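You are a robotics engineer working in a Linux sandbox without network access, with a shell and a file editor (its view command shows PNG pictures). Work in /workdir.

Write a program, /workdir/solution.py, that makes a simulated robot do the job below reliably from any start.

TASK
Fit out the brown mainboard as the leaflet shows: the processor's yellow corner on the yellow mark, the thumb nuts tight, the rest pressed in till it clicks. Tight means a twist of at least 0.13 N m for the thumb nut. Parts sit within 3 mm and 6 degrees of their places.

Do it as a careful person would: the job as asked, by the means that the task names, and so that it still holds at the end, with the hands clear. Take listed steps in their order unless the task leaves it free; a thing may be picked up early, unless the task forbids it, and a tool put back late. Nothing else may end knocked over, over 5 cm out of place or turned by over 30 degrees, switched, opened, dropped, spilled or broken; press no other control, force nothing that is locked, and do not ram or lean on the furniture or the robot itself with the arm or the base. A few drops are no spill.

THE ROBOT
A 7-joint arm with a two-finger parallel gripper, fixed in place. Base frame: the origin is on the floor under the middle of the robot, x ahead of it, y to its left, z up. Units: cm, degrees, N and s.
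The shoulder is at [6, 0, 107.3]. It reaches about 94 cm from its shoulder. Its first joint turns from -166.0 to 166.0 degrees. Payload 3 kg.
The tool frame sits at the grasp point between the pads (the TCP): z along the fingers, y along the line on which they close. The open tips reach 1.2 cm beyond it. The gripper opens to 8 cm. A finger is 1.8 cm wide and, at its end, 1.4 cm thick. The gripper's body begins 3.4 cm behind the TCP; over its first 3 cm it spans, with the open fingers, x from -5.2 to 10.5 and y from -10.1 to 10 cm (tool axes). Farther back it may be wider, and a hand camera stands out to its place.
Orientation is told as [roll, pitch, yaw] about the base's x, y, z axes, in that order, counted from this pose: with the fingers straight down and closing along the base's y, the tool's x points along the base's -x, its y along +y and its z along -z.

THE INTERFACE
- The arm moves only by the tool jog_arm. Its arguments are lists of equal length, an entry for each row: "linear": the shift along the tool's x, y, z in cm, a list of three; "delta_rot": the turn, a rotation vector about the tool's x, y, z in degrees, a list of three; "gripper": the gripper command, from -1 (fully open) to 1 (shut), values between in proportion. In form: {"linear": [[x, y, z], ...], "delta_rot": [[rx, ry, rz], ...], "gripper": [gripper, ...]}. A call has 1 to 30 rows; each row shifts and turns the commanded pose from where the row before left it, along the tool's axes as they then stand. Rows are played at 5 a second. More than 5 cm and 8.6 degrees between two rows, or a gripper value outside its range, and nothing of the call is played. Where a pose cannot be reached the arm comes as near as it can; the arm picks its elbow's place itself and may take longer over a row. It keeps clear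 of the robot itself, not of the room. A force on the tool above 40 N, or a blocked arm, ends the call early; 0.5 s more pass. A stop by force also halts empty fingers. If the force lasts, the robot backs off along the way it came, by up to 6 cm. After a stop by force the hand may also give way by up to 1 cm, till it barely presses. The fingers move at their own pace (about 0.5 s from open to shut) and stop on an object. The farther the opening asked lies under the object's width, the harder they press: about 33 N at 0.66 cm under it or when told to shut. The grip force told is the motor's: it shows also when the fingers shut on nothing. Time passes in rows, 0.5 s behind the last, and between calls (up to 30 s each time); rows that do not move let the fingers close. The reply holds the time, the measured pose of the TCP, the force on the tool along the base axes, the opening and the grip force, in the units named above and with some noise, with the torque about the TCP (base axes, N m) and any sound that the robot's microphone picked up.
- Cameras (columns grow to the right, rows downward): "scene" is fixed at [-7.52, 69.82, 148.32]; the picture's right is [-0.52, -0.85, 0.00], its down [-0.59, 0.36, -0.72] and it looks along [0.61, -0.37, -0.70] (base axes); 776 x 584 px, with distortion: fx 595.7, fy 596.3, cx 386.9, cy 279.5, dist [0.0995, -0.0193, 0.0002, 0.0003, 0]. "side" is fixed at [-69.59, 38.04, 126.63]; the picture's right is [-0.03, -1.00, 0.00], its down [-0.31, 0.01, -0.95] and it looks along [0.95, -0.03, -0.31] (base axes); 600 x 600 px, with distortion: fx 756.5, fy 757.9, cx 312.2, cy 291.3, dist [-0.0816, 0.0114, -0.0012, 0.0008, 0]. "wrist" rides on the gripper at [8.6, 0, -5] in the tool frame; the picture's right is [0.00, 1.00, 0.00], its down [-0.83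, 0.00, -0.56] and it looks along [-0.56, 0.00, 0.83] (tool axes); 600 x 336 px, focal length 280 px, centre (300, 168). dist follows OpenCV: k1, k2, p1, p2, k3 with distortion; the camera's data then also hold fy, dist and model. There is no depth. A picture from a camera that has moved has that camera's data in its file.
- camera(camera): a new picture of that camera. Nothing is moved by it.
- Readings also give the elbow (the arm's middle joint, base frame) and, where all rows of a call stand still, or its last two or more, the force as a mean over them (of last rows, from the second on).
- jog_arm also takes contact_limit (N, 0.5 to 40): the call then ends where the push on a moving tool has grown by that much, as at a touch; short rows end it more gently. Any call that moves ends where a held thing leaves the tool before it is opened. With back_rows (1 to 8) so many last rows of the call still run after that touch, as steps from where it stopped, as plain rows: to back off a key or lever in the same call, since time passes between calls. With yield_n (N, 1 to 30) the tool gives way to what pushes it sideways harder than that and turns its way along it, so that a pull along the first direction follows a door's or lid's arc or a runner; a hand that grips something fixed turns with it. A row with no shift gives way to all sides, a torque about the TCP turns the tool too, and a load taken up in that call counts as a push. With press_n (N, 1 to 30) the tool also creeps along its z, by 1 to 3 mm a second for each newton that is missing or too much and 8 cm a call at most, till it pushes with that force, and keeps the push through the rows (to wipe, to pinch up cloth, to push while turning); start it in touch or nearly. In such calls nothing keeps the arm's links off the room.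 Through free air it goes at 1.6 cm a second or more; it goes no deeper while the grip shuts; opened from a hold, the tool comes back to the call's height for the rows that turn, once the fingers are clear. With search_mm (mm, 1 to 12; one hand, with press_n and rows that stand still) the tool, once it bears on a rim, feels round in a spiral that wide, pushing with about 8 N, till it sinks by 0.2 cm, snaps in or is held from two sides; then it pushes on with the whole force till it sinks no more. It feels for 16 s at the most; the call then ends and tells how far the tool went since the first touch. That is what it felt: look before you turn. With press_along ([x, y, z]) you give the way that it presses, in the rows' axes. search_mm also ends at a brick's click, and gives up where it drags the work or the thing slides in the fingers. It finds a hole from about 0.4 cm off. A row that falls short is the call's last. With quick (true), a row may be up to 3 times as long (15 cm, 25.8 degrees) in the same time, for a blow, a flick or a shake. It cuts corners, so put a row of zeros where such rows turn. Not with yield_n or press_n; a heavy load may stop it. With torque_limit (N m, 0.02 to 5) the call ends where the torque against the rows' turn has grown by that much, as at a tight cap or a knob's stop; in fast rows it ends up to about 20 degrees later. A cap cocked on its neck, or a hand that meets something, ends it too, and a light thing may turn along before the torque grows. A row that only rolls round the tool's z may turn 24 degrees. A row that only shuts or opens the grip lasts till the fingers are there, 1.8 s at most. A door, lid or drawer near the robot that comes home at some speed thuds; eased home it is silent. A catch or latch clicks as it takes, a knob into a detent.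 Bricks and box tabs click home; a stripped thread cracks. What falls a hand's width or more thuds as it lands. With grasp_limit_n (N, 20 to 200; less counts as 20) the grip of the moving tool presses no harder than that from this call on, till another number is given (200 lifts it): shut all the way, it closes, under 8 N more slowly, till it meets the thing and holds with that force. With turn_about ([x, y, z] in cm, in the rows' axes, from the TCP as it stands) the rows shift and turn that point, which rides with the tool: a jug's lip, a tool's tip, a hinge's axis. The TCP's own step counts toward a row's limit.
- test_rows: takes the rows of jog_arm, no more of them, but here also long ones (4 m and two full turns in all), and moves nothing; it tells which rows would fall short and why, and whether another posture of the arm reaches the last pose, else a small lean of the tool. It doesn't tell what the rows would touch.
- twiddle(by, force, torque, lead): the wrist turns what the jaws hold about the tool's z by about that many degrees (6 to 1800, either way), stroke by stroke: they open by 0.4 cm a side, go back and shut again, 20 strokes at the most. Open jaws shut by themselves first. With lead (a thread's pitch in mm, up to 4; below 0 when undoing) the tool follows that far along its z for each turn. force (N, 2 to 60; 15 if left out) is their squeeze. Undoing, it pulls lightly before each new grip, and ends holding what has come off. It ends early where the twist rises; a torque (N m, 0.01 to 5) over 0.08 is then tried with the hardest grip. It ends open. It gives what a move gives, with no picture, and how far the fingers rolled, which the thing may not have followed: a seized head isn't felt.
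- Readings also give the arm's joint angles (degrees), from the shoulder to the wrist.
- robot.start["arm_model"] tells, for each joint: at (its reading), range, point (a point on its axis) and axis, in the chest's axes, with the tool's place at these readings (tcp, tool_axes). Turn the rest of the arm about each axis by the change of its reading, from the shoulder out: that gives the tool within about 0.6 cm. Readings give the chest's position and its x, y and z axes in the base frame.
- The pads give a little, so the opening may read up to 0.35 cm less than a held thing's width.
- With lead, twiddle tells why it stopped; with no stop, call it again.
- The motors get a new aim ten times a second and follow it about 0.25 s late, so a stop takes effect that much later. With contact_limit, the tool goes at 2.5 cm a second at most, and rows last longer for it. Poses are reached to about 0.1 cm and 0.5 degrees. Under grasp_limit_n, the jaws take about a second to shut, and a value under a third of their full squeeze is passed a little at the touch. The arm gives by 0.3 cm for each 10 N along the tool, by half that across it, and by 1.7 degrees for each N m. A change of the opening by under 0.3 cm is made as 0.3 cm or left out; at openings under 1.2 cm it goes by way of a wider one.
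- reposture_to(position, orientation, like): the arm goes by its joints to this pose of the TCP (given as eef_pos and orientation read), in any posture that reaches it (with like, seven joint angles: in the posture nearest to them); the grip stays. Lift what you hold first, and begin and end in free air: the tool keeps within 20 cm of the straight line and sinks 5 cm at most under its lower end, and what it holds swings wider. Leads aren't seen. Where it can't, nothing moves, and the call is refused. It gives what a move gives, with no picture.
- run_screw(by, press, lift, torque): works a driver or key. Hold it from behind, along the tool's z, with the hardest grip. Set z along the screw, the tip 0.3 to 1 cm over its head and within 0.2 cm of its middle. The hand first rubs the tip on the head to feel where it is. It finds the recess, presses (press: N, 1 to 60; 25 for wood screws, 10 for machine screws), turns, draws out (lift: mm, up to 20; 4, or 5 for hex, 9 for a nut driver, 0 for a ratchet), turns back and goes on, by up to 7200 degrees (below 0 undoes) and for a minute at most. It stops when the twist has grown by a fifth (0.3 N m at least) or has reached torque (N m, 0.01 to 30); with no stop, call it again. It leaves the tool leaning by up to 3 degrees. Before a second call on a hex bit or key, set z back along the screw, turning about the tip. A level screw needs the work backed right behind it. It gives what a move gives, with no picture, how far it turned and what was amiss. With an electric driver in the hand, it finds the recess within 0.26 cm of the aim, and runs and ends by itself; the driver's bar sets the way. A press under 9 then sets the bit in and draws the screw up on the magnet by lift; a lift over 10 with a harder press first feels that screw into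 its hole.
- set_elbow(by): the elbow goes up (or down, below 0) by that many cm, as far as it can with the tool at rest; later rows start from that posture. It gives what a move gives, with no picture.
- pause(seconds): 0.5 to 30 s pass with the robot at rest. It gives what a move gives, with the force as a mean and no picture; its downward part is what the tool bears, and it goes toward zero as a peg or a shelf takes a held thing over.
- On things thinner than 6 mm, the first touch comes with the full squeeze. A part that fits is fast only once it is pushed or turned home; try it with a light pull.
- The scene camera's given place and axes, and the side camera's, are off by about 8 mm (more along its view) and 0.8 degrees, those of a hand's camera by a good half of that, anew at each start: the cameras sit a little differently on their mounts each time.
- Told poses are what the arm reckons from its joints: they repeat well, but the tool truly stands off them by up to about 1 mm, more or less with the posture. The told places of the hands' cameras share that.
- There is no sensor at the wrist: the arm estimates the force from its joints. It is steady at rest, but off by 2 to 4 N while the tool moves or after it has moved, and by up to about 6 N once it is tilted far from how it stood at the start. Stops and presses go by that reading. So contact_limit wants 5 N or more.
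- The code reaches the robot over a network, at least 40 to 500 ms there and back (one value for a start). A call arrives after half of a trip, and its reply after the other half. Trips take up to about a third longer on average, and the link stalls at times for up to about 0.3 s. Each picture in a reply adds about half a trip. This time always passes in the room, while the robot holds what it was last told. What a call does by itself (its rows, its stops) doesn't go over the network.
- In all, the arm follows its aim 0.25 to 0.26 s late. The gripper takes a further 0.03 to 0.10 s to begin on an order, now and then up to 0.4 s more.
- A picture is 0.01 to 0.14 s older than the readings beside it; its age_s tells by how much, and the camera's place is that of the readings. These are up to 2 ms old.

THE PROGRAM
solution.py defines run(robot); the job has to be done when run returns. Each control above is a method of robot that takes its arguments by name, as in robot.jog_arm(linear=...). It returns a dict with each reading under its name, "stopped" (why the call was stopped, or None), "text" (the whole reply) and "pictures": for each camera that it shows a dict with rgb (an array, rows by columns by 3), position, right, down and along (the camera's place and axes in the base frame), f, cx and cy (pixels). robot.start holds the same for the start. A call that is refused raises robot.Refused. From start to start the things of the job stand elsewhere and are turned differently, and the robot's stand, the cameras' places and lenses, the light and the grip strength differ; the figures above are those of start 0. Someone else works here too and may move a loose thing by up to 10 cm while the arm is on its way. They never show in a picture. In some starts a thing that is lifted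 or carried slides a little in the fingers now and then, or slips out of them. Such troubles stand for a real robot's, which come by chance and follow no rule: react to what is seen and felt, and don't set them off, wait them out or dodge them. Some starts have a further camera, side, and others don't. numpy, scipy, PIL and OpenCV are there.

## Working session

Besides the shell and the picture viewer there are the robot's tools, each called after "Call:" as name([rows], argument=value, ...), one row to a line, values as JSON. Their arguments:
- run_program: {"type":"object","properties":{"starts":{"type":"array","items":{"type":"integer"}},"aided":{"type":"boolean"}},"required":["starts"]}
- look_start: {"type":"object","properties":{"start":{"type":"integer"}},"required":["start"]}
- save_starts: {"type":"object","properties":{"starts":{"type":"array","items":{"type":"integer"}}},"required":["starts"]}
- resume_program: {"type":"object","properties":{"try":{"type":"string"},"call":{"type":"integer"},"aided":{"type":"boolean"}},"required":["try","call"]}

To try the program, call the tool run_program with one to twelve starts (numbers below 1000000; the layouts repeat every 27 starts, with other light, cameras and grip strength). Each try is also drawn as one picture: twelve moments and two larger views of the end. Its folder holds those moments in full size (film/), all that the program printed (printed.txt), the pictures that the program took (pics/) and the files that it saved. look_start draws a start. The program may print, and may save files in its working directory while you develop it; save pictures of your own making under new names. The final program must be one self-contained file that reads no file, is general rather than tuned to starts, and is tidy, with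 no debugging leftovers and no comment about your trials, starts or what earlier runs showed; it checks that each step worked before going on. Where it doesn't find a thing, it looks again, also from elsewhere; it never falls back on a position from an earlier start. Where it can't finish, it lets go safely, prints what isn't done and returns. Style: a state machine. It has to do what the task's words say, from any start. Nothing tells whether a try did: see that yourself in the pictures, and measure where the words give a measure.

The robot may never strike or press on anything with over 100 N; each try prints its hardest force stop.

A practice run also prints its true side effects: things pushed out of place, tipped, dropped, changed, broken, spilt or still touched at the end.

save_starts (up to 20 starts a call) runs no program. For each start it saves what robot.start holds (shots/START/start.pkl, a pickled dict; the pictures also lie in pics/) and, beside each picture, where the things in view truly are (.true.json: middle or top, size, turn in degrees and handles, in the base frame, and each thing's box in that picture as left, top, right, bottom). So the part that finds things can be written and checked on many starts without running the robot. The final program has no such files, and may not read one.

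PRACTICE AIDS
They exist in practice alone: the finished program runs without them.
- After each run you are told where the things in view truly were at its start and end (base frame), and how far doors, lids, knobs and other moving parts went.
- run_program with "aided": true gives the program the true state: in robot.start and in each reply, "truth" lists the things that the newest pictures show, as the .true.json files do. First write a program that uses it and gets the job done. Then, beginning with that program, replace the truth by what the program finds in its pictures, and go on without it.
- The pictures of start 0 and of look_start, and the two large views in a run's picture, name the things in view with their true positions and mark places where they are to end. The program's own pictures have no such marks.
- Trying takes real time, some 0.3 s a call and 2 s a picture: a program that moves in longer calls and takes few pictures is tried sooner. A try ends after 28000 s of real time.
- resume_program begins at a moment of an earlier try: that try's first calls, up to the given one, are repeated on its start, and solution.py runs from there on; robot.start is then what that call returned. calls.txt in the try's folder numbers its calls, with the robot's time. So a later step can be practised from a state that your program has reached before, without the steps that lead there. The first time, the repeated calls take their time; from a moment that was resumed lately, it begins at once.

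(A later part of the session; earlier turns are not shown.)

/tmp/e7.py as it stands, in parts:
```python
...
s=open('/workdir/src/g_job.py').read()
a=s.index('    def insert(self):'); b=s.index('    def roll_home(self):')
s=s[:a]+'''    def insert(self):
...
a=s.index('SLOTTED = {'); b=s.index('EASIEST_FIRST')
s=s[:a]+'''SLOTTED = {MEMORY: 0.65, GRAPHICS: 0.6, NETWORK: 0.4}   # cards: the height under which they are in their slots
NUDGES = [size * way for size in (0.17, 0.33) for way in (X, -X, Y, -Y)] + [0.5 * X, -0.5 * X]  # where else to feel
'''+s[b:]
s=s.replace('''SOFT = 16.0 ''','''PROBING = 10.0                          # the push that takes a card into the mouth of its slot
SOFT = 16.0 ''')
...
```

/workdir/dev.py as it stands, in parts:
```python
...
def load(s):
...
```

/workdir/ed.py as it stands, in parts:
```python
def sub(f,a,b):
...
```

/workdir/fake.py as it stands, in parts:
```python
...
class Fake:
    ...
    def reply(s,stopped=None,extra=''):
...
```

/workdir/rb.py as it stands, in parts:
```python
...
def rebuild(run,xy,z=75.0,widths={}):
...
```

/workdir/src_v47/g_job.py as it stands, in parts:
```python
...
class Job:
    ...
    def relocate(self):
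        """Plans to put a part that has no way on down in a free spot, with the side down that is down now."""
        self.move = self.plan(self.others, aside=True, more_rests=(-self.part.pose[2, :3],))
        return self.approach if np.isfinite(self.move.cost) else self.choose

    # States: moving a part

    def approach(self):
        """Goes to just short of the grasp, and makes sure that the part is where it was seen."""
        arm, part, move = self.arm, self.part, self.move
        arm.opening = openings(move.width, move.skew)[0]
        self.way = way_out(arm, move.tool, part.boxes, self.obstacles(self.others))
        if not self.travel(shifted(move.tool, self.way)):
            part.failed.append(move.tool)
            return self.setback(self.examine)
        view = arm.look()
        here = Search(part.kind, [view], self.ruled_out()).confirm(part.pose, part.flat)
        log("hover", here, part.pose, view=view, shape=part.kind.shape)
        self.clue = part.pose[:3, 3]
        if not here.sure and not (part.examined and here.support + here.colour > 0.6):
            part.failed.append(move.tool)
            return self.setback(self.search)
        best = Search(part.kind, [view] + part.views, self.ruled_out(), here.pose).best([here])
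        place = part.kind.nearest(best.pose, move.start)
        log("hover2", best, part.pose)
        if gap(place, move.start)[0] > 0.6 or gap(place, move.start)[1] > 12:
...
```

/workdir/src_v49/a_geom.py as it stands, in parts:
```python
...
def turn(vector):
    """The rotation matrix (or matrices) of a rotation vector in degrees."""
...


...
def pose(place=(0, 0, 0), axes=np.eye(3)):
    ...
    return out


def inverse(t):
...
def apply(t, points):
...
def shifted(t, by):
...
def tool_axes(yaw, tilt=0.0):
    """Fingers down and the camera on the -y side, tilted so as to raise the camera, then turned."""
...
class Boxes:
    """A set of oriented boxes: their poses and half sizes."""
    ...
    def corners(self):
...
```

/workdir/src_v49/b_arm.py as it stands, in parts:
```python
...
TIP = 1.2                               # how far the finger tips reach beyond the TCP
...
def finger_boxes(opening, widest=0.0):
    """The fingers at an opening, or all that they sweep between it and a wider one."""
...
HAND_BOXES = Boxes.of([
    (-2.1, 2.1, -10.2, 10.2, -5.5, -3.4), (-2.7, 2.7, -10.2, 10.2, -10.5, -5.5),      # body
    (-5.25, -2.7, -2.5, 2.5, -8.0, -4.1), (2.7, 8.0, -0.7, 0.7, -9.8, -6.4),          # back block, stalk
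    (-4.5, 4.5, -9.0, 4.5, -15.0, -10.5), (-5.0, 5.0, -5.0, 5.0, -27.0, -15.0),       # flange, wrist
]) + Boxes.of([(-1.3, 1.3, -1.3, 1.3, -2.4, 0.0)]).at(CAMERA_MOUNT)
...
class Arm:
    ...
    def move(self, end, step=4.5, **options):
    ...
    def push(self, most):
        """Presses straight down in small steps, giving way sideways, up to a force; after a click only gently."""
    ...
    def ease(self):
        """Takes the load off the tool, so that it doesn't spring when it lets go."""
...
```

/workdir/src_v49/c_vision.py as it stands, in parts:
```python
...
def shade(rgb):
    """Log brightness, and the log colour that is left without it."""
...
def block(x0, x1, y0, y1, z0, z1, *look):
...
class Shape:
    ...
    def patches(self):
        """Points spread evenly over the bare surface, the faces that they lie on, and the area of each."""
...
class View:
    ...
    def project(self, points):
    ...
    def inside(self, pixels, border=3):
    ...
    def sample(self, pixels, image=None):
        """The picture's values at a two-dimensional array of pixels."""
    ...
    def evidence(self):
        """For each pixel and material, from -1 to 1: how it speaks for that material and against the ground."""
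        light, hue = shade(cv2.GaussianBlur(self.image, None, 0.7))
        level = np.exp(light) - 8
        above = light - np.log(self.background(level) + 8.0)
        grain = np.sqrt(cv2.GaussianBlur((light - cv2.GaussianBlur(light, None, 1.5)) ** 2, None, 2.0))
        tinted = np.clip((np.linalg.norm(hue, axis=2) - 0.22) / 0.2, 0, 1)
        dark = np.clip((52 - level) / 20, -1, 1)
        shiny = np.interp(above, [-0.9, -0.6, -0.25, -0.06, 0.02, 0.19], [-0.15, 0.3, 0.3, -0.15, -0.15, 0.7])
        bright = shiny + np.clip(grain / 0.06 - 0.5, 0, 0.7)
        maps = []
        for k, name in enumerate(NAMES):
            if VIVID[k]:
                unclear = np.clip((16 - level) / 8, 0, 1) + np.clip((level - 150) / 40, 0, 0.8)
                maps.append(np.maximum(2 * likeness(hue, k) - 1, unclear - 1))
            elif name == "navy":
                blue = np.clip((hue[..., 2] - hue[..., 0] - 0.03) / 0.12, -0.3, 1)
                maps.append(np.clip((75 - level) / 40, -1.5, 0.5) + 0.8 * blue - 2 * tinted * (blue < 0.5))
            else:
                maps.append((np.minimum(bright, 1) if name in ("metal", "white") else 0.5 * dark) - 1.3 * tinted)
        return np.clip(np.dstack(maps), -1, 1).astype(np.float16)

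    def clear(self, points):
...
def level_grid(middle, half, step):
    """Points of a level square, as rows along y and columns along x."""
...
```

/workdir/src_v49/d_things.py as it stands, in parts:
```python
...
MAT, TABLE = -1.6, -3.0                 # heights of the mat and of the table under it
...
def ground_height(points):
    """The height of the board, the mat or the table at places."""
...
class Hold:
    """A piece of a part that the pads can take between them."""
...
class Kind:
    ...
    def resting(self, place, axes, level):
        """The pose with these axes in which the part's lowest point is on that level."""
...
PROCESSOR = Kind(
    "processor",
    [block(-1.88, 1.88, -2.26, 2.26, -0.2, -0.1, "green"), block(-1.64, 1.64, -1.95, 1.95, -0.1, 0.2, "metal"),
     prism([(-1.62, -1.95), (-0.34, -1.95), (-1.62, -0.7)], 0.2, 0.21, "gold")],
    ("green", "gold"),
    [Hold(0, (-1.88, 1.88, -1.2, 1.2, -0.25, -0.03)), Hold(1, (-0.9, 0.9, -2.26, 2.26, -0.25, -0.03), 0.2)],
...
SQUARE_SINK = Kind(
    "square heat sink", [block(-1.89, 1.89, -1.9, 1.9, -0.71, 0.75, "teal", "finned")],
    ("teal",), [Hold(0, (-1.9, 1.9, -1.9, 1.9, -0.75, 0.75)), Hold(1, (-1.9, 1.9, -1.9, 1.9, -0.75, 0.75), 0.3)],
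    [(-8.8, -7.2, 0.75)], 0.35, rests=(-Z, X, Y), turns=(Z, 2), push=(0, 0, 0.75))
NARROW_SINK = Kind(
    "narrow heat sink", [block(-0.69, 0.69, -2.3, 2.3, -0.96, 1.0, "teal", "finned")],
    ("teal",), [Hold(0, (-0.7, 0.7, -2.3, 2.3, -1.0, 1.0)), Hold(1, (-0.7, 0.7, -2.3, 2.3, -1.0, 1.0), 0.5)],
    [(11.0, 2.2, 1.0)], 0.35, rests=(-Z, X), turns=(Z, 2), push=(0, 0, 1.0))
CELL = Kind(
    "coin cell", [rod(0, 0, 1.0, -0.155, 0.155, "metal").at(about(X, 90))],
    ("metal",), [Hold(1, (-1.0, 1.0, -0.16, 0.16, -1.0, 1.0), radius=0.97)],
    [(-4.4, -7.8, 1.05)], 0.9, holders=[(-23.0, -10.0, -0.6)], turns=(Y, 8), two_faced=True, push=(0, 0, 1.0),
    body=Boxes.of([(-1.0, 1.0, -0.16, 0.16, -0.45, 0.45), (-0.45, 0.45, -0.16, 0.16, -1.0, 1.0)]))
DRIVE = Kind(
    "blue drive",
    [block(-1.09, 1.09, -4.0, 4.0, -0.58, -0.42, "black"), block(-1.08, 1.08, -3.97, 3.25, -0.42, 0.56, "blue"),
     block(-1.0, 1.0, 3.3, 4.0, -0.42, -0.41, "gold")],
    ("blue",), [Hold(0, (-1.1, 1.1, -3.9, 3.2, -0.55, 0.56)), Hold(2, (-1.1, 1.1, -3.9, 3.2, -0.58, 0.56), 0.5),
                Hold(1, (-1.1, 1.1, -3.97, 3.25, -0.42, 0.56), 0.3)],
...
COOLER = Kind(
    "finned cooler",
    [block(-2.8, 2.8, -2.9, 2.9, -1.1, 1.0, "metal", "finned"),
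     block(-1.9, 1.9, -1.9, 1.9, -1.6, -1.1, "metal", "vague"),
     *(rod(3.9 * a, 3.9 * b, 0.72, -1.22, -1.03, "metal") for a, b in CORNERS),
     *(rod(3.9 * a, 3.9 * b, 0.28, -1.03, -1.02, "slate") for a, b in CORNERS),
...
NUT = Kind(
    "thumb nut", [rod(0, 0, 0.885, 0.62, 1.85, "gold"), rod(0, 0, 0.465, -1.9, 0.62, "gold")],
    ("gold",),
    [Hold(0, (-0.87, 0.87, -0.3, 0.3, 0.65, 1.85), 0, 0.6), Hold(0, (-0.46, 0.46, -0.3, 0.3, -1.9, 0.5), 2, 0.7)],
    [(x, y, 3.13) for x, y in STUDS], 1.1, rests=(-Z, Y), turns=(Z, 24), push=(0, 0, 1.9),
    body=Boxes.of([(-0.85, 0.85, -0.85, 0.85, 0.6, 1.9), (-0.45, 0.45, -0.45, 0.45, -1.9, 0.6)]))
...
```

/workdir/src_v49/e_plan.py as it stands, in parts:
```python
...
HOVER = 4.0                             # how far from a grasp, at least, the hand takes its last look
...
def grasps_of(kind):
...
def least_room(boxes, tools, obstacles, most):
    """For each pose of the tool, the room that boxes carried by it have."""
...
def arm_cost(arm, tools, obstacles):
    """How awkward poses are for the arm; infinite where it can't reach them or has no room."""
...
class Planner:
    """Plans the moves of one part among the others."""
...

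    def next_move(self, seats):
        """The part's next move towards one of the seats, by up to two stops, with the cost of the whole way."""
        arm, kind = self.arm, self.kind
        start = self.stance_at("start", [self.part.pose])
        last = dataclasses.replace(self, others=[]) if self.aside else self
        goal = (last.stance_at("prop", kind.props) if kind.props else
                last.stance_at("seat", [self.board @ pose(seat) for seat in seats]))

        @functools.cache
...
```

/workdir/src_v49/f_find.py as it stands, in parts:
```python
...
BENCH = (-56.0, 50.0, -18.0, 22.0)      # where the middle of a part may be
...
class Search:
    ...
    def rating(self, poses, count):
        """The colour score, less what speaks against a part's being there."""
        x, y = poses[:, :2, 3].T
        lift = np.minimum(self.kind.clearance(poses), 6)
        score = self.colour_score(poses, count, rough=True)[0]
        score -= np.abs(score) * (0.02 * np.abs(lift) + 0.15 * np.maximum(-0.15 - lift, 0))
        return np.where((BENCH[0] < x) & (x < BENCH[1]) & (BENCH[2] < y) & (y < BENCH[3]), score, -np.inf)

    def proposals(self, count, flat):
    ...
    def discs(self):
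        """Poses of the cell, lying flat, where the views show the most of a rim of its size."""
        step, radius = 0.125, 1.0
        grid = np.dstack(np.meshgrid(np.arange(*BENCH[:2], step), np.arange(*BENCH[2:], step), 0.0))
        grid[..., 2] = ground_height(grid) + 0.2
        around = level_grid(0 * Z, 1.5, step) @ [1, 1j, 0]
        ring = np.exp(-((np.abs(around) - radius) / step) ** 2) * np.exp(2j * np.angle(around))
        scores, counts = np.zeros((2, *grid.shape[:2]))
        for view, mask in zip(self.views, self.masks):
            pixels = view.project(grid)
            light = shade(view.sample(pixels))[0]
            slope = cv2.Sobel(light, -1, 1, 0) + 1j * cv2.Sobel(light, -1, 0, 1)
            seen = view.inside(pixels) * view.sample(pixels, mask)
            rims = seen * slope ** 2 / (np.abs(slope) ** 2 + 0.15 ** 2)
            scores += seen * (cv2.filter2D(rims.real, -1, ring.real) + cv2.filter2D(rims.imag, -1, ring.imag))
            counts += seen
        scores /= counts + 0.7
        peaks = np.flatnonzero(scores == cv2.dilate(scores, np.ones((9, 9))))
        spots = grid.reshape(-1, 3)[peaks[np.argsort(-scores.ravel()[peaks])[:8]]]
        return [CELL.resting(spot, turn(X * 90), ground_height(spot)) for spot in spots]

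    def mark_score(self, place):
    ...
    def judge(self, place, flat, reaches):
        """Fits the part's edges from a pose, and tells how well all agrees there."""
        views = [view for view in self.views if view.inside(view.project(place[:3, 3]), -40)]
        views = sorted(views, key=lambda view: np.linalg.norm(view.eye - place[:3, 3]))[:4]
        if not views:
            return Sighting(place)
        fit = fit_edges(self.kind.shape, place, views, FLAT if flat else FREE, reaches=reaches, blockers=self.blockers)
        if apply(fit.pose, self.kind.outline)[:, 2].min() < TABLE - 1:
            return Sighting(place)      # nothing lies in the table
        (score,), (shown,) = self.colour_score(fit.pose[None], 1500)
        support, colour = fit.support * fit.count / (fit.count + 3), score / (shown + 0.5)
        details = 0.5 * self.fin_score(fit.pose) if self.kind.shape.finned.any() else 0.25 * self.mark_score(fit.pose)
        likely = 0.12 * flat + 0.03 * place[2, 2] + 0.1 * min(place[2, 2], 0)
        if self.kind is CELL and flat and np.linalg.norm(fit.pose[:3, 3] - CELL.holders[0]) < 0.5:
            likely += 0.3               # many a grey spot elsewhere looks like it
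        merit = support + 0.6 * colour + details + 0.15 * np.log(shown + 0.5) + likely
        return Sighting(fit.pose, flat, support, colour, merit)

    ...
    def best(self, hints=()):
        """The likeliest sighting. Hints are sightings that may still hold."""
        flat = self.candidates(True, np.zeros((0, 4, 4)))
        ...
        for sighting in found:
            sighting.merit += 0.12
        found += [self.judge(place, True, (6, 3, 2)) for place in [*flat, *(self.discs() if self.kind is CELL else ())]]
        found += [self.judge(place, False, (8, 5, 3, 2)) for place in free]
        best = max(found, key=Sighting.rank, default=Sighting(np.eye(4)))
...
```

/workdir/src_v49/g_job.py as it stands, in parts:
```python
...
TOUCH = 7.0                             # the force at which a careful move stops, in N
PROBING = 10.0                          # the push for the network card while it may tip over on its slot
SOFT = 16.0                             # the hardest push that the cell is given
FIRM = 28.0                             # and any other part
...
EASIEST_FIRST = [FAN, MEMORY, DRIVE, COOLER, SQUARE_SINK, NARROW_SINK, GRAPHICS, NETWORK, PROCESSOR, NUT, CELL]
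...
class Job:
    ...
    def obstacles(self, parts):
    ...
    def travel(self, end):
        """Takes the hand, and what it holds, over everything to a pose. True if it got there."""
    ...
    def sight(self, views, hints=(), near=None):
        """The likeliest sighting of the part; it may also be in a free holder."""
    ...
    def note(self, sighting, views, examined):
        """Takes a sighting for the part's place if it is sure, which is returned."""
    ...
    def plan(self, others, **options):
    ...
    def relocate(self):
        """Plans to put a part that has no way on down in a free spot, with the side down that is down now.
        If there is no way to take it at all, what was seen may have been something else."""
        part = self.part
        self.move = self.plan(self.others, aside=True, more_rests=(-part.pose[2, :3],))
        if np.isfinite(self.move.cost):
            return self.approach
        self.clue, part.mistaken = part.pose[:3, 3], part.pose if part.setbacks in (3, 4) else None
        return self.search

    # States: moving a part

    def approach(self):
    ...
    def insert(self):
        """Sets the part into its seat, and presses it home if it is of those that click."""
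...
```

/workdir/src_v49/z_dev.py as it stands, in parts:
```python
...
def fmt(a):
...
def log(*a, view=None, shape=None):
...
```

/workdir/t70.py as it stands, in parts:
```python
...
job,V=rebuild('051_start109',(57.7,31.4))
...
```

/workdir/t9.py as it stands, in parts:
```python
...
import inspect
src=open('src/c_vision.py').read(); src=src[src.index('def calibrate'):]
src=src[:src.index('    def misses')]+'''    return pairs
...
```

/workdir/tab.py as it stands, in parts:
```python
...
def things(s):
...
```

View /workdir/view/m.jpg

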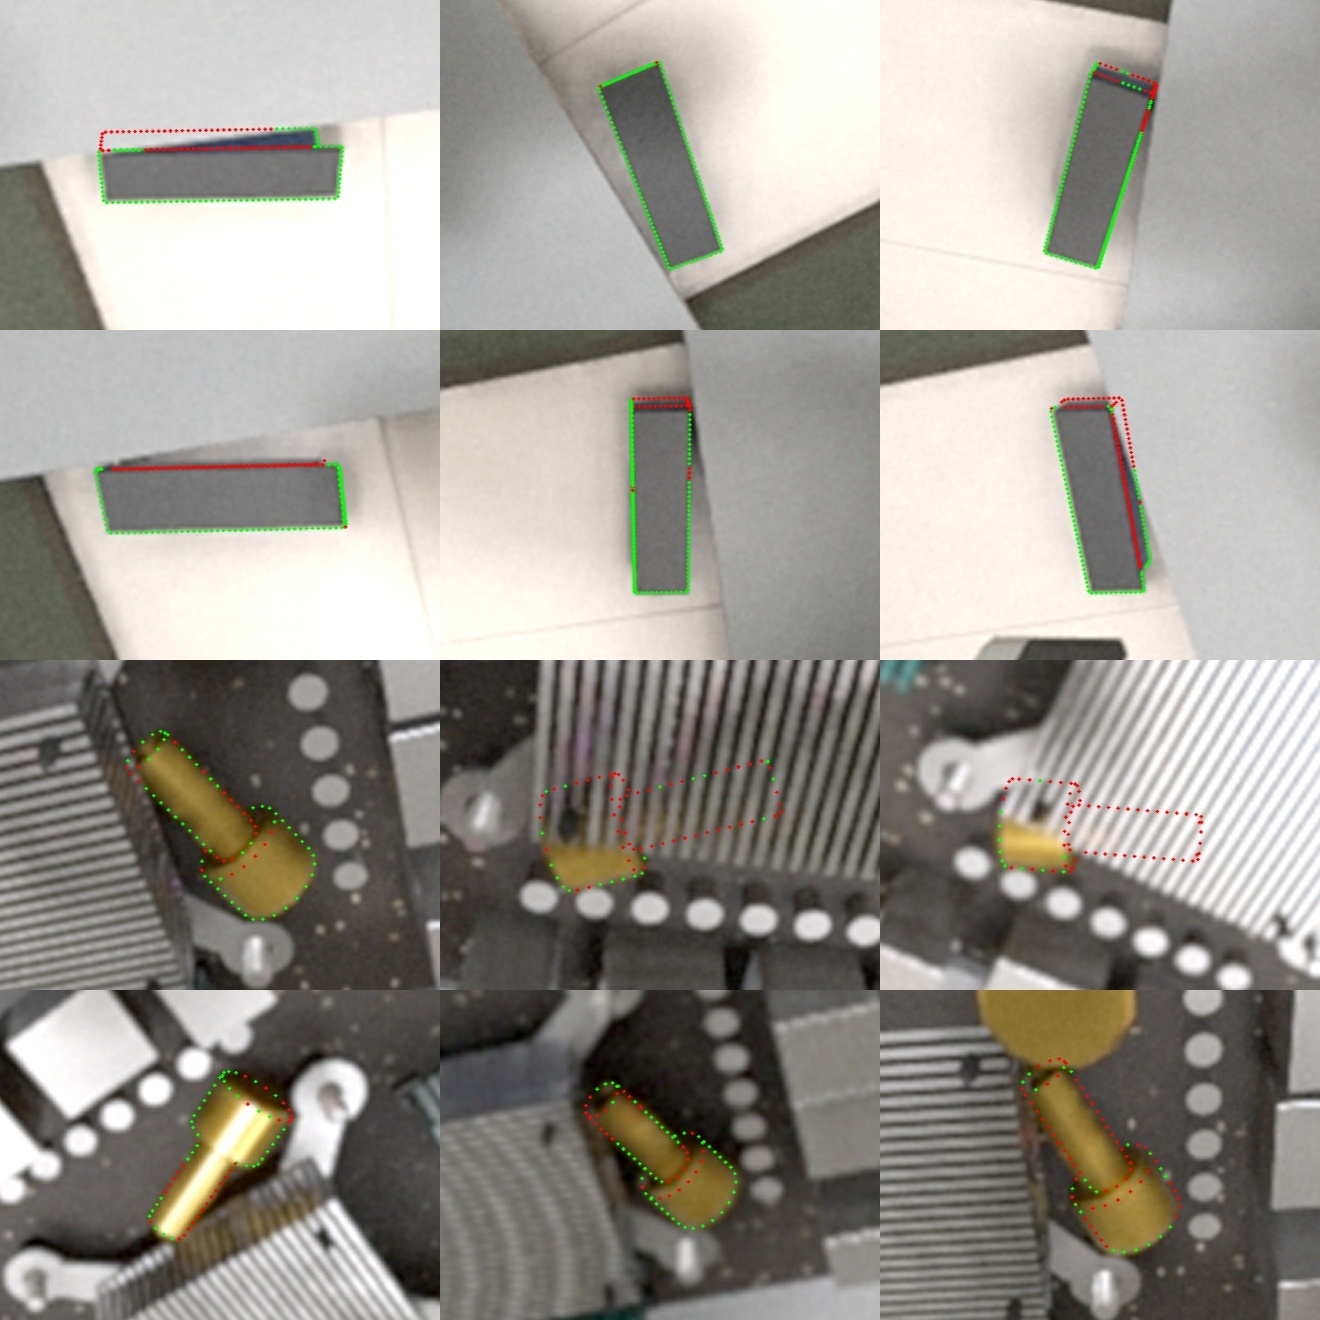

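```bash
cd /workdir && cat src/a_geom.py | sed -n 1,140p; cat x9.py mk.py; cat >> t70.py <<'E'
NUT.holds.pop(); grasps_of.cache_clear()
t=time.time(); m=job.plan([p for p in job.others if p.kind is not COOLER],aside=True); print(m.cost,time.time()-t)
NUT.holds.append(Hold(2,(-0.85,0.85,-0.85,0.85,0.62,1.85),2,0.1,0.85)); grasps_of.cache_clear()
t=time.time(); m=job.plan([p for p in job.others if p.kind is not COOLER],aside=True); print(m.cost,time.time()-t)
E
OMP_NUM_THREADS=1 timeout 250 python t70.py | tail -4
```

```text
"""Fit out the mainboard as its leaflet shows.

Lengths are in cm and angles in degrees. A pose is a 4 x 4 matrix. Unless said otherwise, places are
in the board's frame: origin in the middle of the board's top face, y towards its ports, z up.
"""
import dataclasses
import functools
import itertools
import re
from dataclasses import dataclass, field

import cv2
import numpy as np
from scipy.spatial import ConvexHull
from scipy.spatial.distance import cdist
from scipy.spatial.transform import Rotation

cv2.setNumThreads(1)
RANDOM = np.random.default_rng(0)

# ---------------------------------------------------------------------------------------------
# Geometry
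# ---------------------------------------------------------------------------------------------

X, Y, Z = np.eye(3)
DOWN = np.diag([-1.0, 1.0, -1.0])       # the tool's axes at orientation [0, 0, 0]
CUBE = Rotation.create_group("O").as_matrix()   # the turns that leave a cube as it is


def unit(v):
    return v / np.maximum(np.linalg.norm(v, axis=-1, keepdims=True), 1e-9)


def turn(vector):
    """The rotation matrix (or matrices) of a rotation vector in degrees."""
    return Rotation.from_rotvec(np.asarray(vector, float), degrees=True).as_matrix()


def rotvec(matrix):
    return Rotation.from_matrix(matrix).as_rotvec(degrees=True)


def pose(place=(0, 0, 0), axes=np.eye(3)):
    place, axes = np.asarray(place, float), np.asarray(axes, float)
    out = np.zeros(np.broadcast_shapes(place.shape[:-1], axes.shape[:-2]) + (4, 4))
    out[..., :3, :3], out[..., :3, 3], out[..., 3, 3] = axes, place, 1
    return out


def inverse(t):
    return np.linalg.inv(t)


def apply(t, points):
    return np.asarray(points, float) @ t[:3, :3].T + t[:3, 3]


def shifted(t, by):
    return pose(t[..., :3, 3] + by, t[..., :3, :3])


def angle_between(a, b):
    return np.degrees(np.arccos(np.clip(np.sum(unit(a) * unit(b), axis=-1), -1, 1)))


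def gap(a, b):
    """The distance and the angle between two poses."""
    return np.linalg.norm(a[:3, 3] - b[:3, 3]), np.linalg.norm(rotvec(a[:3, :3].T @ b[:3, :3]))


def swing(a, b):
    """The shortest turn that takes direction a to direction b, as a rotation vector."""
    return unit(np.cross(a, b)) * angle_between(a, b)[..., None]


def heading(v):
    return np.degrees(np.arctan2(v[..., 1], v[..., 0]))


def tool_axes(yaw, tilt=0.0):
    """Fingers down and the camera on the -y side, tilted so as to raise the camera, then turned."""
    return turn(Z * (yaw + 90)) @ turn(Y * tilt) @ DOWN


@dataclass
class Boxes:
    """A set of oriented boxes: their poses and half sizes."""
    poses: np.ndarray
    halves: np.ndarray

    @staticmethod
    def of(spans):
        """From rows of (x0, x1, y0, y1, z0, z1)."""
        spans = np.array(spans, float).reshape(-1, 3, 2)
        return Boxes(pose(spans.mean(2)), np.abs(spans[..., 1] - spans[..., 0]) / 2)

    def at(self, t):
        """The boxes moved by one pose, or by each of several."""
        moved = (t.reshape(-1, 1, 4, 4) @ self.poses).reshape(-1, 4, 4)
        return Boxes(moved, np.tile(self.halves, (len(moved) // max(len(self.halves), 1), 1)))

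    def __add__(self, other):
        return Boxes(np.concatenate([self.poses, other.poses]), np.concatenate([self.halves, other.halves]))

    def corners(self):
        signs = np.array(list(itertools.product((-1, 1), repeat=3)))
        local = self.halves[:, None] * signs
        return (local @ self.poses[:, :3, :3].transpose(0, 2, 1) + self.poses[:, None, :3, 3]).reshape(-1, 3)

    def grown(self, by):
        return Boxes(self.poses, np.maximum(self.halves + by, 1e-3))

    def cast(self, origin, rays):
        """For each ray, how many of its lengths away it first meets a box."""
        axes = self.poses[:, :3, :3]
        start = ((origin - self.poses[:, None, :3, 3]) @ axes).astype(np.float32)
        slope = (rays.reshape(-1, 3) @ axes + 1e-9).astype(np.float32)
        middle, half = -start / slope, self.halves[:, None].astype(np.float32) / np.abs(slope)
        near, far = (middle - half).max(2), (middle + half).min(2)
        return np.where((near < far) & (far > 0), near, np.inf).min(0, initial=np.inf).reshape(rays.shape[:-1])

    def room(self, other, most=3.0):
        """For each box, its distance to the other boxes by separating axes; below 0 they overlap."""
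        out = np.full(len(self.halves), float(most))
        reach_a, reach_b = ((np.abs(b.poses[:, :3, :3]) @ b.halves[..., None])[..., 0] for b in (self, other))
        apart = np.abs(self.poses[:, None, :3, 3] - other.poses[None, :, :3, 3]) - reach_a[:, None] - reach_b
        i, j = np.nonzero(apart.max(2) < most)
        if len(i):
            a, b = (t[:, :3, :3].transpose(0, 2, 1) for t in (self.poses[i], other.poses[j]))
            crossed = np.cross(a[:, :, None], b[:, None]).reshape(-1, 9, 3)
            axes = unit(np.concatenate([a, b, crossed], 1))
            between = np.abs(axes @ (self.poses[i, :3, 3] - other.poses[j, :3, 3])[..., None])
            for rows, half in ((a, self.halves[i]), (b, other.halves[j])):
                between = between - np.abs(axes @ rows.transpose(0, 2, 1)) @ half[..., None]
            between = np.where(np.linalg.norm(axes, axis=2) > 0.99, between[..., 0], -np.inf)
            np.minimum.at(out, i, between.max(1))
        return out


_survey=Job.survey
def survey(self):
    s=_survey(self)
    for p in self.parts: p.done=p.kind not in ONLY
    return s
Job.survey=survey
ONLY=[MEMORY]
_push=Arm.push
def push(self,most):
    _push(self,most); j=DEV['job']
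    if j.grasp is not None: log(' push',most,inverse(j.move.end)@self.tool@inverse(j.grasp),self.force,self.clicked)
Arm.push=push
import sys,pickle,numpy as np
run,call,body=sys.argv[1],int(sys.argv[2]),sys.argv[3]
S=[]
with open(f'runs/{run}/states.pkl','rb') as f:
    while True:
        try: S.append(pickle.load(f))
        except EOFError: break
s=[q for q in S if q['call']<=call][-1]
import glob
src=''.join(open(f).read() for f in sorted(glob.glob('src/[a-z]_*.py')))
L=lambda x: None if x is None else np.asarray(x).tolist()
R=dict(call=call,frame=L(s['frame']),mount=L(s['mount']),gains=L(s['gains']),board=L(s['board']),opening=s['opening'],parts=[(n,L(p),bool(f),se,bool(d),bool(m)) for n,p,f,se,d,m in s['parts']])
open('solution.py','w').write(src+f"\nRESUME={R!r}\nFRAME=RESUME['frame']\n"+(open(body).read() if body!='-' else ''))
print('state of call',s['call'])
plan thumb nut NONE
inf 8.892307043075562
plan thumb nut NONE
inf 8.9122896194458
```

```bash
cd /workdir && cat > /tmp/e.py <<'E'
import sys; sys.path.insert(0,'/workdir')
from ed import sub
sub('d_things.py','block(-1.09, 1.09, -4.0, 4.0, -0.58, -0.42, "black")','block(-1.09, 1.09, -4.0, 4.0, -0.58, -0.42, "slate")')
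sub('c_vision.py','''        dark = np.clip((52 - level) / 20, -1, 1)
''','')
sub('c_vision.py','''            else:
                maps.append((np.minimum(bright, 1) if name in ("metal", "white") else 0.5 * dark) - 1.3 * tinted)
''','''            elif name in ("metal", "white"):
                maps.append(np.minimum(bright, 1) - 1.3 * tinted)
            else:
                maps.append(np.clip(((72 if name == "slate" else 52) - level) / 40, -0.5, 0.5) - 1.3 * tinted)
''')
sub('f_find.py','''        return np.where((BENCH[0] < x) & (x < BENCH[1]) & (BENCH[2] < y) & (y < BENCH[3]), score, -np.inf)
''','''        return np.where(on_bench(poses[:, :3, 3]), score, -np.inf)
''')
sub('f_find.py','''        x, y = poses[:, :2, 3].T
''','')
sub('f_find.py','''@dataclass
class Sighting:''','''def on_bench(points):
    """Whether the middle of a part can be at places: on the bench, and not in the tray of other things."""
    x, y = points[..., 0], points[..., 1]
    return (BENCH[0] < x) & (x < np.where(y < 4, 44.5, BENCH[1])) & (BENCH[2] < y) & (y < BENCH[3])


def bench_grid(step, height):
    """Points all over the bench, that high above the ground."""
    grid = np.dstack(np.meshgrid(np.arange(*BENCH[:2], step), np.arange(*BENCH[2:], step), 0.0))
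    return grid + Z * (ground_height(grid) + height)[..., None]


def peaks_of(scores, count):
    """The flat indices of the highest peaks of a map."""
    peaks = np.flatnonzero(scores == cv2.dilate(scores, np.ones((9, 9))))
    return peaks[np.argsort(-scores.ravel()[peaks])[:count]]


@dataclass
class Sighting:''')
sub('f_find.py','''        grid = np.dstack(np.meshgrid(np.arange(*BENCH[:2], step), np.arange(*BENCH[2:], step), 0.0))
        grid[..., 2] = ground_height(grid) + 0.2
''','''        grid = bench_grid(step, 0.2)
''')
sub('f_find.py','''        scores /= counts + 0.7
        peaks = np.flatnonzero(scores == cv2.dilate(scores, np.ones((9, 9))))
        spots = grid.reshape(-1, 3)[peaks[np.argsort(-scores.ravel()[peaks])[:8]]]
        return [CELL.resting(spot, turn(X * 90), ground_height(spot)) for spot in spots]
''','''        spots = grid.reshape(-1, 3)[peaks_of(scores / (counts + 0.7), 8)]
        return [CELL.resting(spot, turn(X * 90), ground_height(spot)) for spot in spots]

    def strips(self):
        """Poses of the drive, upside down beside the board, where the views show a dark strip of its size."""
        step, yaws = 0.25, np.arange(0, 180, 5)
        grid = bench_grid(step, 1.1)
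        light, counts = np.full(grid.shape[:2], 0.01 * np.log(100)), 0.01
        for view, mask in zip(self.views, self.masks):
            pixels = view.project(grid)
            seen = view.inside(pixels) * view.sample(pixels, mask)
            light, counts = light + seen * shade(view.sample(pixels))[0], counts + seen
        scores = []
        for yaw in yaws:
            x, y, _ = np.moveaxis(level_grid(0 * Z, 5, step) @ turn(Z * yaw), 2, 0)
            areas = [(abs(x - a) < half_x) & (abs(y - b) < half_y) for a, b, half_x, half_y in (
                (0, 0, 1, 3.9), (1.5, 0, 0.3, 3.9), (-1.5, 0, 0.3, 3.9), (0, 4.4, 1, 0.3), (0, -4.4, 1, 0.3))]
            middle, *around = (cv2.filter2D(light / counts, -1, area / area.sum()) for area in areas)
            scores.append((np.minimum(*around[:2]) + 0.3 * np.minimum(*around[2:])) / 1.3 - middle)
        peaks = peaks_of(np.max(scores, 0) * (np.abs(grid[..., 0]) > 14) * on_bench(grid), 3)
        return [DRIVE.resting(spot, turn(Z * yaw) @ turn(axis * 180), ground_height(spot)) for axis in (X, Y)
                for spot, yaw in zip(grid.reshape(-1, 3)[peaks], yaws[np.argmax(scores, 0).ravel()[peaks]])]
''')
sub('f_find.py','''        if apply(fit.pose, self.kind.outline)[:, 2].min() < TABLE - 1:
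            return Sighting(place)      # nothing lies in the table
''','''        if apply(fit.pose, self.kind.outline)[:, 2].min() < TABLE - 1 or not on_bench(fit.pose[:3, 3]):
            return Sighting(place)
''')
sub('f_find.py','''        found += [self.judge(place, True, (6, 3, 2)) for place in [*flat, *(self.discs() if self.kind is CELL else ())]]
''','''        colourless = {CELL: self.discs, DRIVE: self.strips}.get(self.kind, list)()
        found += [self.judge(place, True, (6, 3, 2)) for place in [*flat, *colourless]]
''')
sub('e_plan.py','''    def next_move(self, seats):''','''    def drag(self):
        """For a low part that is hemmed in: the pose in which the shut fingertips bear on it, and the shift that
        takes it into the open. None if there is no such way."""
        place, kind, level = self.part.pose, self.part.kind, ground_height(self.part.pose[:3, 3])
        points = apply(place, kind.shape.patches[0])
        top = points[points[:, 2] > points[:, 2].max() - 0.15].mean(0)
        rising = self.obstacles.corners()[:, 2].reshape(-1, 8).max(1) > level + 0.2
        walls = Boxes(self.obstacles.poses[rising], self.obstacles.halves[rising])
        axes = np.array([tool_axes(yaw, tilt) for yaw in range(0, 360, 15) for tilt in (0, 15, -15, 30, -30)])
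        tools = pose(top - TIP * axes[:, :, 2] + 0.9 * np.sign(axes[:, 2:, 0].round(2)) * axes[:, :, 0], axes)
        ways = []
        for shift in turn(Z * np.arange(0, 360, 30)[:, None]) @ (3.5 * X):
            path = shifted(np.array([place] * 8), np.linspace(0 * Z, shift, 8))
            room = least_room(kind.body, path, walls, 3)
            safe = np.all((ground_height(path[:, :3, 3]) == level) & (path[:, 1, 3] > min(place[1, 3], -13) - 0.1))
            if safe and top[2] < level + 2.6 and room.min() > max(room[0] - 0.1, -0.5) and room[-1] > room[0] + 1:
                costs = 2 * np.abs(axes[:, 2, 0]) - 3 * room[-1]
                for poses in (tools, shifted(tools, shift)):
                    free = least_room(HAND_BOXES + finger_boxes(0), poses, self.obstacles, 1) > 0.05
                    costs = costs + np.where(free, arm_cost(self.arm, poses, self.obstacles), np.inf)
                ways += [(costs.min(), tools[costs.argmin()], shift)] * int(np.isfinite(costs.min()))
        return min(ways, key=lambda way: way[0])[1:] if ways else None

    def next_move(self, seats):''')
sub('g_job.py','''        """Plans to put a part that has no way on down in a free spot, with the side down that is down now.
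        If there is no way to take it at all, what was seen may have been something else."""
        part = self.part
        self.move = self.plan(self.others, aside=True, more_rests=(-part.pose[2, :3],))
        if np.isfinite(self.move.cost):
            return self.approach
        self.clue, part.mistaken = part.pose[:3, 3], part.pose if part.setbacks in (3, 4) else None
        return self.search

    # States: moving a part
''','''        """Plans to put a part that has no way on down in a free spot, with the side down that is down now."""
        self.move = self.plan(self.others, aside=True, more_rests=(-self.part.pose[2, :3],))
        return self.approach if np.isfinite(self.move.cost) else self.drag

    # States: moving a part

    def drag(self):
        """Drags a part that can't be taken into the open. If there is no way, it may have been a look-alike."""
        arm, part = self.arm, self.part
        way = Planner(arm, part, self.others, self.board).drag()
        log("drag", way)
        self.clue, arm.opening = part.pose[:3, 3], 0.0
        if way is None:
            part.mistaken = part.pose if part.setbacks in (4, 5) else None
        elif self.travel(shifted(way[0], 2.5 * Z)):
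            if arm.move(shifted(way[0], -0.5 * Z), 0.3, contact_limit=TOUCH):
                arm.push(DRAGGING)
                log("pressed", inverse(way[0]) @ arm.tool, arm.force)
                arm.shift(way[1], 0.25, contact_limit=SOFT)
                log("dragged", (arm.tool - way[0])[:3, 3], arm.force, arm.reply["stopped"])
                arm.ease()
            arm.shift(HOVER * Z)
        return self.search
''')
sub('g_job.py','''SOFT = 16.0 ''','''DRAGGING = 8.0                          # the push under which a part is dragged
SOFT = 16.0 ''')
E
python /tmp/e.py; ./build.sh; cat > t71.py <<'E'
from rb import *
import time
os.chdir('/tmp')
job,V=rebuild('051_start115',(57.7,38.6))
views=[V[n] for n in (23,25,28,30,33,36)]
for job.part in sorted(job.parts, key=lambda part: EASIEST_FIRST.index(part.kind)):
    job.note(job.sight(views), views, False)
for p in job.parts:
    if p.kind in (PROCESSOR,SQUARE_SINK,NARROW_SINK,CELL): p.seat=p.kind.seats[0]; p.pose=pose(p.seat); p.done=True
job.part=[p for p in job.parts if p.kind is DRIVE][0]; job.part.pose=None
for ns in ((175,177,179,181,184,186,188,190,192,194,197,199),(162,165,168)):
    t=time.time(); s=job.sight([V[n] for n in ns]); print(time.time()-t)
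job.part.pose,job.part.flat=s.pose,s.flat
way=Planner(job.arm,job.part,job.others,job.board).drag(); print(fmt(way[0]),way[1],fmt(s.pose))
job.part.pose=shifted(s.pose,way[1])
t=time.time(); m=job.plan(job.others); print(m.cost,time.time()-t)
L=lambda x: None if x is None else np.asarray(x).tolist()
job.part.pose=None; a=job.arm
R=dict(call=133,frame=L(a.frame),mount=L(a.mount),gains=L(a.gains),board=L(job.board),opening=0.0,parts=[(p.kind.name,L(p.pose),bool(p.flat),p.seat,bool(p.done),False) for p in job.parts])
pickle.dump(R,open('/workdir/runs/051_start115/R.pkl','wb'))
E
OMP_NUM_THREADS=1 timeout 400 python t71.py; cat src/z_dev.py
```

```text
2429 solution.py
sight [sup 0.88 col 0.37 m 1.94 flat  at [31.5  2.4 -0.9] up [0. 0. 1.]] orange fan
sight [sup 0.85 col 0.44 m 1.96 flat  at [29.   9.3  0.1] up [-0. -0.  1.]] memory stick
sight [sup 0.78 col 0.40 m 1.91 flat  at [29.  13.3  0.1] up [-0. -0.  1.]] memory stick
sight [sup 0.90 col 0.67 m 2.17 flat  at [-39.3   4.5  -1. ] up [-0. -0.  1.]] blue drive
sight [sup 0.85 col 0.86 m 2.32 flat  at [21.5  0.   0. ] up [-0.  0.  1.]] finned cooler
sight [sup 0.90 col 0.67 m 2.09 flat  at [-39.9  -4.   -0.9] up [0. 0. 1.]] square heat sink
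sight [sup 0.93 col 0.91 m 2.21 flat  at [-38.7  12.6  -0.7] up [-0. -0.  1.]] narrow heat sink
sight [sup 0.79 col 0.90 m 2.32 FREE  at [-21.6   5.2   0.2] up [ 1.  -0.1 -0.2]] graphics card
sight [sup 0.79 col 0.42 m 2.01 flat  at [-39.   -9.9  -0.9] up [-1.  0.  0.]] network card
sight [sup 0.66 col 0.57 m 1.99 flat  at [17.9 -9.5 -0.6] up [-0. -0.  1.]] processor
sight [sup 0.80 col 0.76 m 1.75 flat  at [ 35.9 -11.4   0.3] up [-0.  0.  1.]] thumb nut
sight [sup 0.76 col 0.70 m 1.68 flat  at [30.3 -7.2  0.3] up [-0.  0.  1.]] thumb nut
sight [sup 0.86 col 0.69 m 1.67 flat  at [  7.1 -15.    0.3] up [0. 0. 1.]] thumb nut
sight [sup 0.72 col 0.44 m 1.50 flat  at [ 30.9 -14.    0.3] up [-0.  0.  1.]] thumb nut
sight [sup 0.84 col 0.68 m 2.01 flat  at [-23.1 -10.   -0.6] up [-0. -0.  1.]] coin cell
sight [sup 0.67 col 0.10 m 1.37 flat  at [-42.8   4.6  -2.5] up [ 0.  0. -1.]] blue drive
7.333195209503174
sight [sup 0.84 col 0.22 m 1.57 flat  at [-42.8   4.6  -2.5] up [ 0.  0. -1.]] blue drive
3.339015007019043
[-42.84   4.52  -0.73]r[178.5 -23.5   0. ] [-3.03 -1.75  0.  ] [-42.83   4.58  -2.5 ]r[179.5 -12.4   0.2]
plan blue drive cost 27.4 skew (0, 0) w 2.2 at [ 0.   -0.36 -1.24] lean 30 yaw -8 -> spot [-39.    3.    2.4] lean 60 yaw 120
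27.41987114715327 12.229986190795898


# ---- development only ----
import pickle, time, traceback
np.set_printoptions(suppress=True, precision=2, linewidth=200)
DEV = dict(n=0, robot=None, t0=time.time(), job=None)
def fmt(a):
    if isinstance(a, Fit): return f"[sup {a.support:.2f} n {a.count} at {a.pose[:3,3]}]"
    if isinstance(a, Sighting): return f"[sup {a.support:.2f} col {a.colour:.2f} m {a.merit:.2f} {'flat' if a.flat else 'FREE'} {'' if a.sure else 'UNSURE'} at {a.pose[:3,3].round(1)} up {a.pose[2,:3].round(1)}]"
    if isinstance(a, Move):
        if not np.isfinite(a.cost): return 'NONE'
        f=lambda t:f"lean {angle_between(t[:3,2],-Z):.0f} yaw {(split_axes(t[:3,:3])[1]-90+180)%360-180:.0f}"
        return f"cost {a.cost:.1f} skew {a.skew} w {a.width:.1f} at {a.grasp[:3,3]} {f(a.tool)} -> {a.role} {a.end[:3,3].round(1)} {f(a.end@a.grasp)}"
    if isinstance(a, np.ndarray) and a.shape == (4, 4): return f"{a[:3,3]}r{rotvec(a[:3,:3]).round(1)}"
    if isinstance(a, float): return f"{a:.2f}"
    return str(a).replace('\n',' | ')
def overlay(shape,place,view,half=None,size=440,reach=2,blockers=None,gamma=.7):
    c=view.project(apply(place,shape.corners)); c=np.clip(c,-20,view.size+20); mid=(c.min(0)+c.max(0))/2
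    half=half or max((c.max(0)-c.min(0))*[1,4/3])/2*1.15+25
    sc=size/(2*half); A=np.array([[sc,0,size/2-sc*mid[0]],[0,sc,size*3/8-sc*mid[1]]])
    im=cv2.warpAffine((255*np.clip(view.image/200,0,1)**gamma).astype(np.uint8)[:,:,::-1],A,(size,size*3//4),flags=cv2.INTER_CUBIC)
    k,px,n,off,sco=trace_edges(shape,place,view,reach,blockers)
    good=(sco*np.exp(-.5*(off/.5)**2)).sum(1)>.12
    for p,g in zip(px@A[:,:2].T+A[:,2],good): cv2.circle(im,(int(p[0]*16),int(p[1]*16)),18,(0,255,0) if g else (0,0,255),-1,cv2.LINE_AA,4)
    return im
def log(*a, view=None, shape=None):
    a=list(a)
    if len(a)>2 and isinstance(a[1],(Fit,Sighting)) and isinstance(a[2],np.ndarray) and a[2].shape==(4,4):
        d=pose(a[1].pose[:3,3]-a[2][:3,3],a[1].pose[:3,:3]@a[2][:3,:3].T); a[2]='d '+fmt(d)
    r=DEV['robot']; tag=''
    if isinstance(view,list):
        view=[v for v in view if v.inside(v.project(a[1].pose[:3,3]))]; view=min(view,key=lambda v:np.linalg.norm(v.eye-a[1].pose[:3,3]),default=None)
        a.insert(2,DEV['job'].part.kind.name)
    if view is not None:
        DEV['n']+=1; tag=f"#{DEV['n']}"
        im=overlay(shape,a[1].pose,view); cv2.putText(im,f"{tag} {a[0]} {a[1].support:.2f}",(4,16),0,.55,(0,255,255),1,cv2.LINE_AA)
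        cv2.imwrite(f"o{DEV['n']:03d}.jpg",im)
    if r is None: print(*map(fmt,a)); return
    with open('log.txt','a') as f: print(f"{r.calls} t{r.clock:.0f}",tag,*map(fmt,a),file=f)
    if a[0]=='==' and a[1] in('choose','give_up','finish'):
        j=DEV['job']
        with open('states.pkl','ab') as f: pickle.dump(dict(call=r.calls,frame=j.arm.frame,mount=j.arm.mount,gains=j.arm.gains,board=j.board,opening=j.arm.opening,
            parts=[(p.kind.name,p.pose,p.flat,p.seat,p.done,p.moved_aside) for p in j.parts]),f)
class Spy:
    def __init__(s,r): s.r=r; s.start=r.start; s.Refused=r.Refused; s.calls=0; s.clock=0
    def __getattr__(s,name):
        def f(**k):
            try: o=getattr(s.r,name)(**k)
            except s.Refused as e: log('REFUSED',name,str(e)[:200]); raise
            s.calls+=1; s.clock=o.get('clock',s.clock)
            with open('replies.txt','a') as g: print(s.calls,name,{q:(v if q not in('linear','delta_rot','gripper') else len(v)) for q,v in k.items()},o['text'].replace('\n',' | ')[:1100],file=g)
            for line in o['text'].split('\n'):
                if line.startswith('heard') and line!='heard: snap' or line.startswith('stopped') and 'as much as was asked' not in line: log('!!',line[:160])
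            if name=='camera' and k['camera']=='wrist':
                d=dict(o['pictures']['wrist']); d.pop('rgb'); o2=DEV['job'].arm.reply; d.update(call=s.calls,width=o2['grip_width'],eef=o2['eef_pos'],ori=o2['orientation'])
                with open('cams.pkl','ab') as g: pickle.dump(d,g)
            return o
        return f
def run(robot):
    DEV['robot']=Spy(robot); DEV['job']=job=Job(DEV['robot'])
    try:
        if 'RESUME' in globals():
            R=RESUME; K={k.name:k for st in STEPS for k in st}; a=job.arm; A=lambda x:None if x is None else np.array(x)
            a.frame,a.mount,a.gains,job.board,a.opening=A(R['frame']),A(R['mount']),A(R['gains']),A(R['board']),R['opening']
            job.parts=[Part(K[n],A(p),flat=f,seat=s,done=d,moved_aside=m) for n,p,f,s,d,m in R['parts']]; DEV['robot'].calls=R['call']
            job.find_board=job.choose
        job.run()
    except Exception: print(traceback.format_exc())
    print('real',round(time.time()-DEV['t0']),'setbacks',[(p.kind.name,p.setbacks) for p in job.parts if p.setbacks])
```

```bash
cd /workdir && python - <<'E'
import pickle,glob
R=pickle.load(open('runs/051_start115/R.pkl','rb'))
R['parts']=[(n,p,f,s,n!='blue drive',m) for n,p,f,s,d,m in R['parts']]
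src=''.join(open(f).read() for f in sorted(glob.glob('src/[a-z]_*.py')))
src=src.replace("job.find_board=job.choose","job.find_board=job.dropped; job.part=[p for p in job.parts if p.kind is DRIVE][0]")
open('solution.py','w').write(src+f"\nRESUME={R!r}\n")
E
python -m py_compile solution.py
```

```text
(no output)
```

Call:
resume_program(try="051_start115", call=132)

```text
start 115: the program ran to its end; ended at 713 s after 122 calls; force stops 0; side effects: none; picture: runs/052_start115/film.png
truly, at the start (base frame, cm): processor middle [63.6, 19.1, 74.4], turned -45.0 degrees; finned cooler middle [72.8, 23.4, 75.0], turned -45.0 degrees; thumb nut middle [75.0, 5.1, 75.3], turned 92.0 degrees; thumb nut middle [69.6, 6.8, 75.3], turned -59.0 degrees; thumb nut middle [74.0, 12.0, 75.3], turned 103.0 degrees; thumb nut middle [52.1, 22.9, 75.3], turned -99.0 degrees; orange fan middle [81.6, 18.0, 74.1], turned 64.0 degrees; memory stick middle [84.7, 24.6, 75.2], turned -45.0 degrees; memory stick middle [87.5, 27.5, 75.2], turned -45.0 degrees; graphics card middle [46.0, 57.6, 75.4], turned 135.0 degrees; network card middle [23.0, 59.1, 74.1], turned -53.0 degrees; blue drive middle [33.0, 69.5, 74.0], turned 138.0 degrees; square heat sink middle [26.6, 63.9, 74.1], turned 139.0 degrees; narrow heat sink middle [39.2, 74.9, 74.4], turned 55.0 degrees; coin cell middle [34.3, 47.7, 74.4], turned -45.0 degrees
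truly, at the end (base frame, cm): processor middle [62.7, 36.6, 75.5], turned -45.0 degrees; finned cooler middle [72.8, 23.4, 75.0], turned -45.0 degrees; thumb nut middle [75.0, 5.1, 75.3], turned 92.0 degrees; thumb nut middle [69.6, 6.8, 75.3], turned -59.0 degrees; thumb nut middle [74.0, 12.0, 75.3], turned 103.0 degrees; thumb nut middle [52.1, 22.9, 75.3], turned -99.0 degrees; orange fan middle [81.6, 18.0, 74.1], turned 64.0 degrees; memory stick middle [84.7, 24.6, 75.2], turned -45.0 degrees; memory stick middle [87.5, 27.5, 75.2], turned -45.0 degrees; graphics card middle [45.5, 57.9, 75.3], turned 135.0 degrees; network card middle [35.0, 65.5, 74.1], turned -75.0 degrees; blue drive middle [58.1, 42.4, 75.6], turned -45.0 degrees; square heat sink middle [46.3, 39.7, 75.7], turned 135.0 degrees; narrow heat sink middle [67.0, 32.4, 76.0], turned 135.0 degrees; coin cell middle [49.0, 36.2, 75.9], turned -45.0 degrees; brown mainboard middle [57.7, 38.6, 75.7], turned -45.0 degrees
truly, parts that move: near controller right stick turns from -22 (shut) to 22 (open) degrees: -0 at the start, -0 to -0 on the way, -0 at the end
The board is fitted out.
real 882 setbacks [('blue drive', 4), ('network card', 1)]
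```

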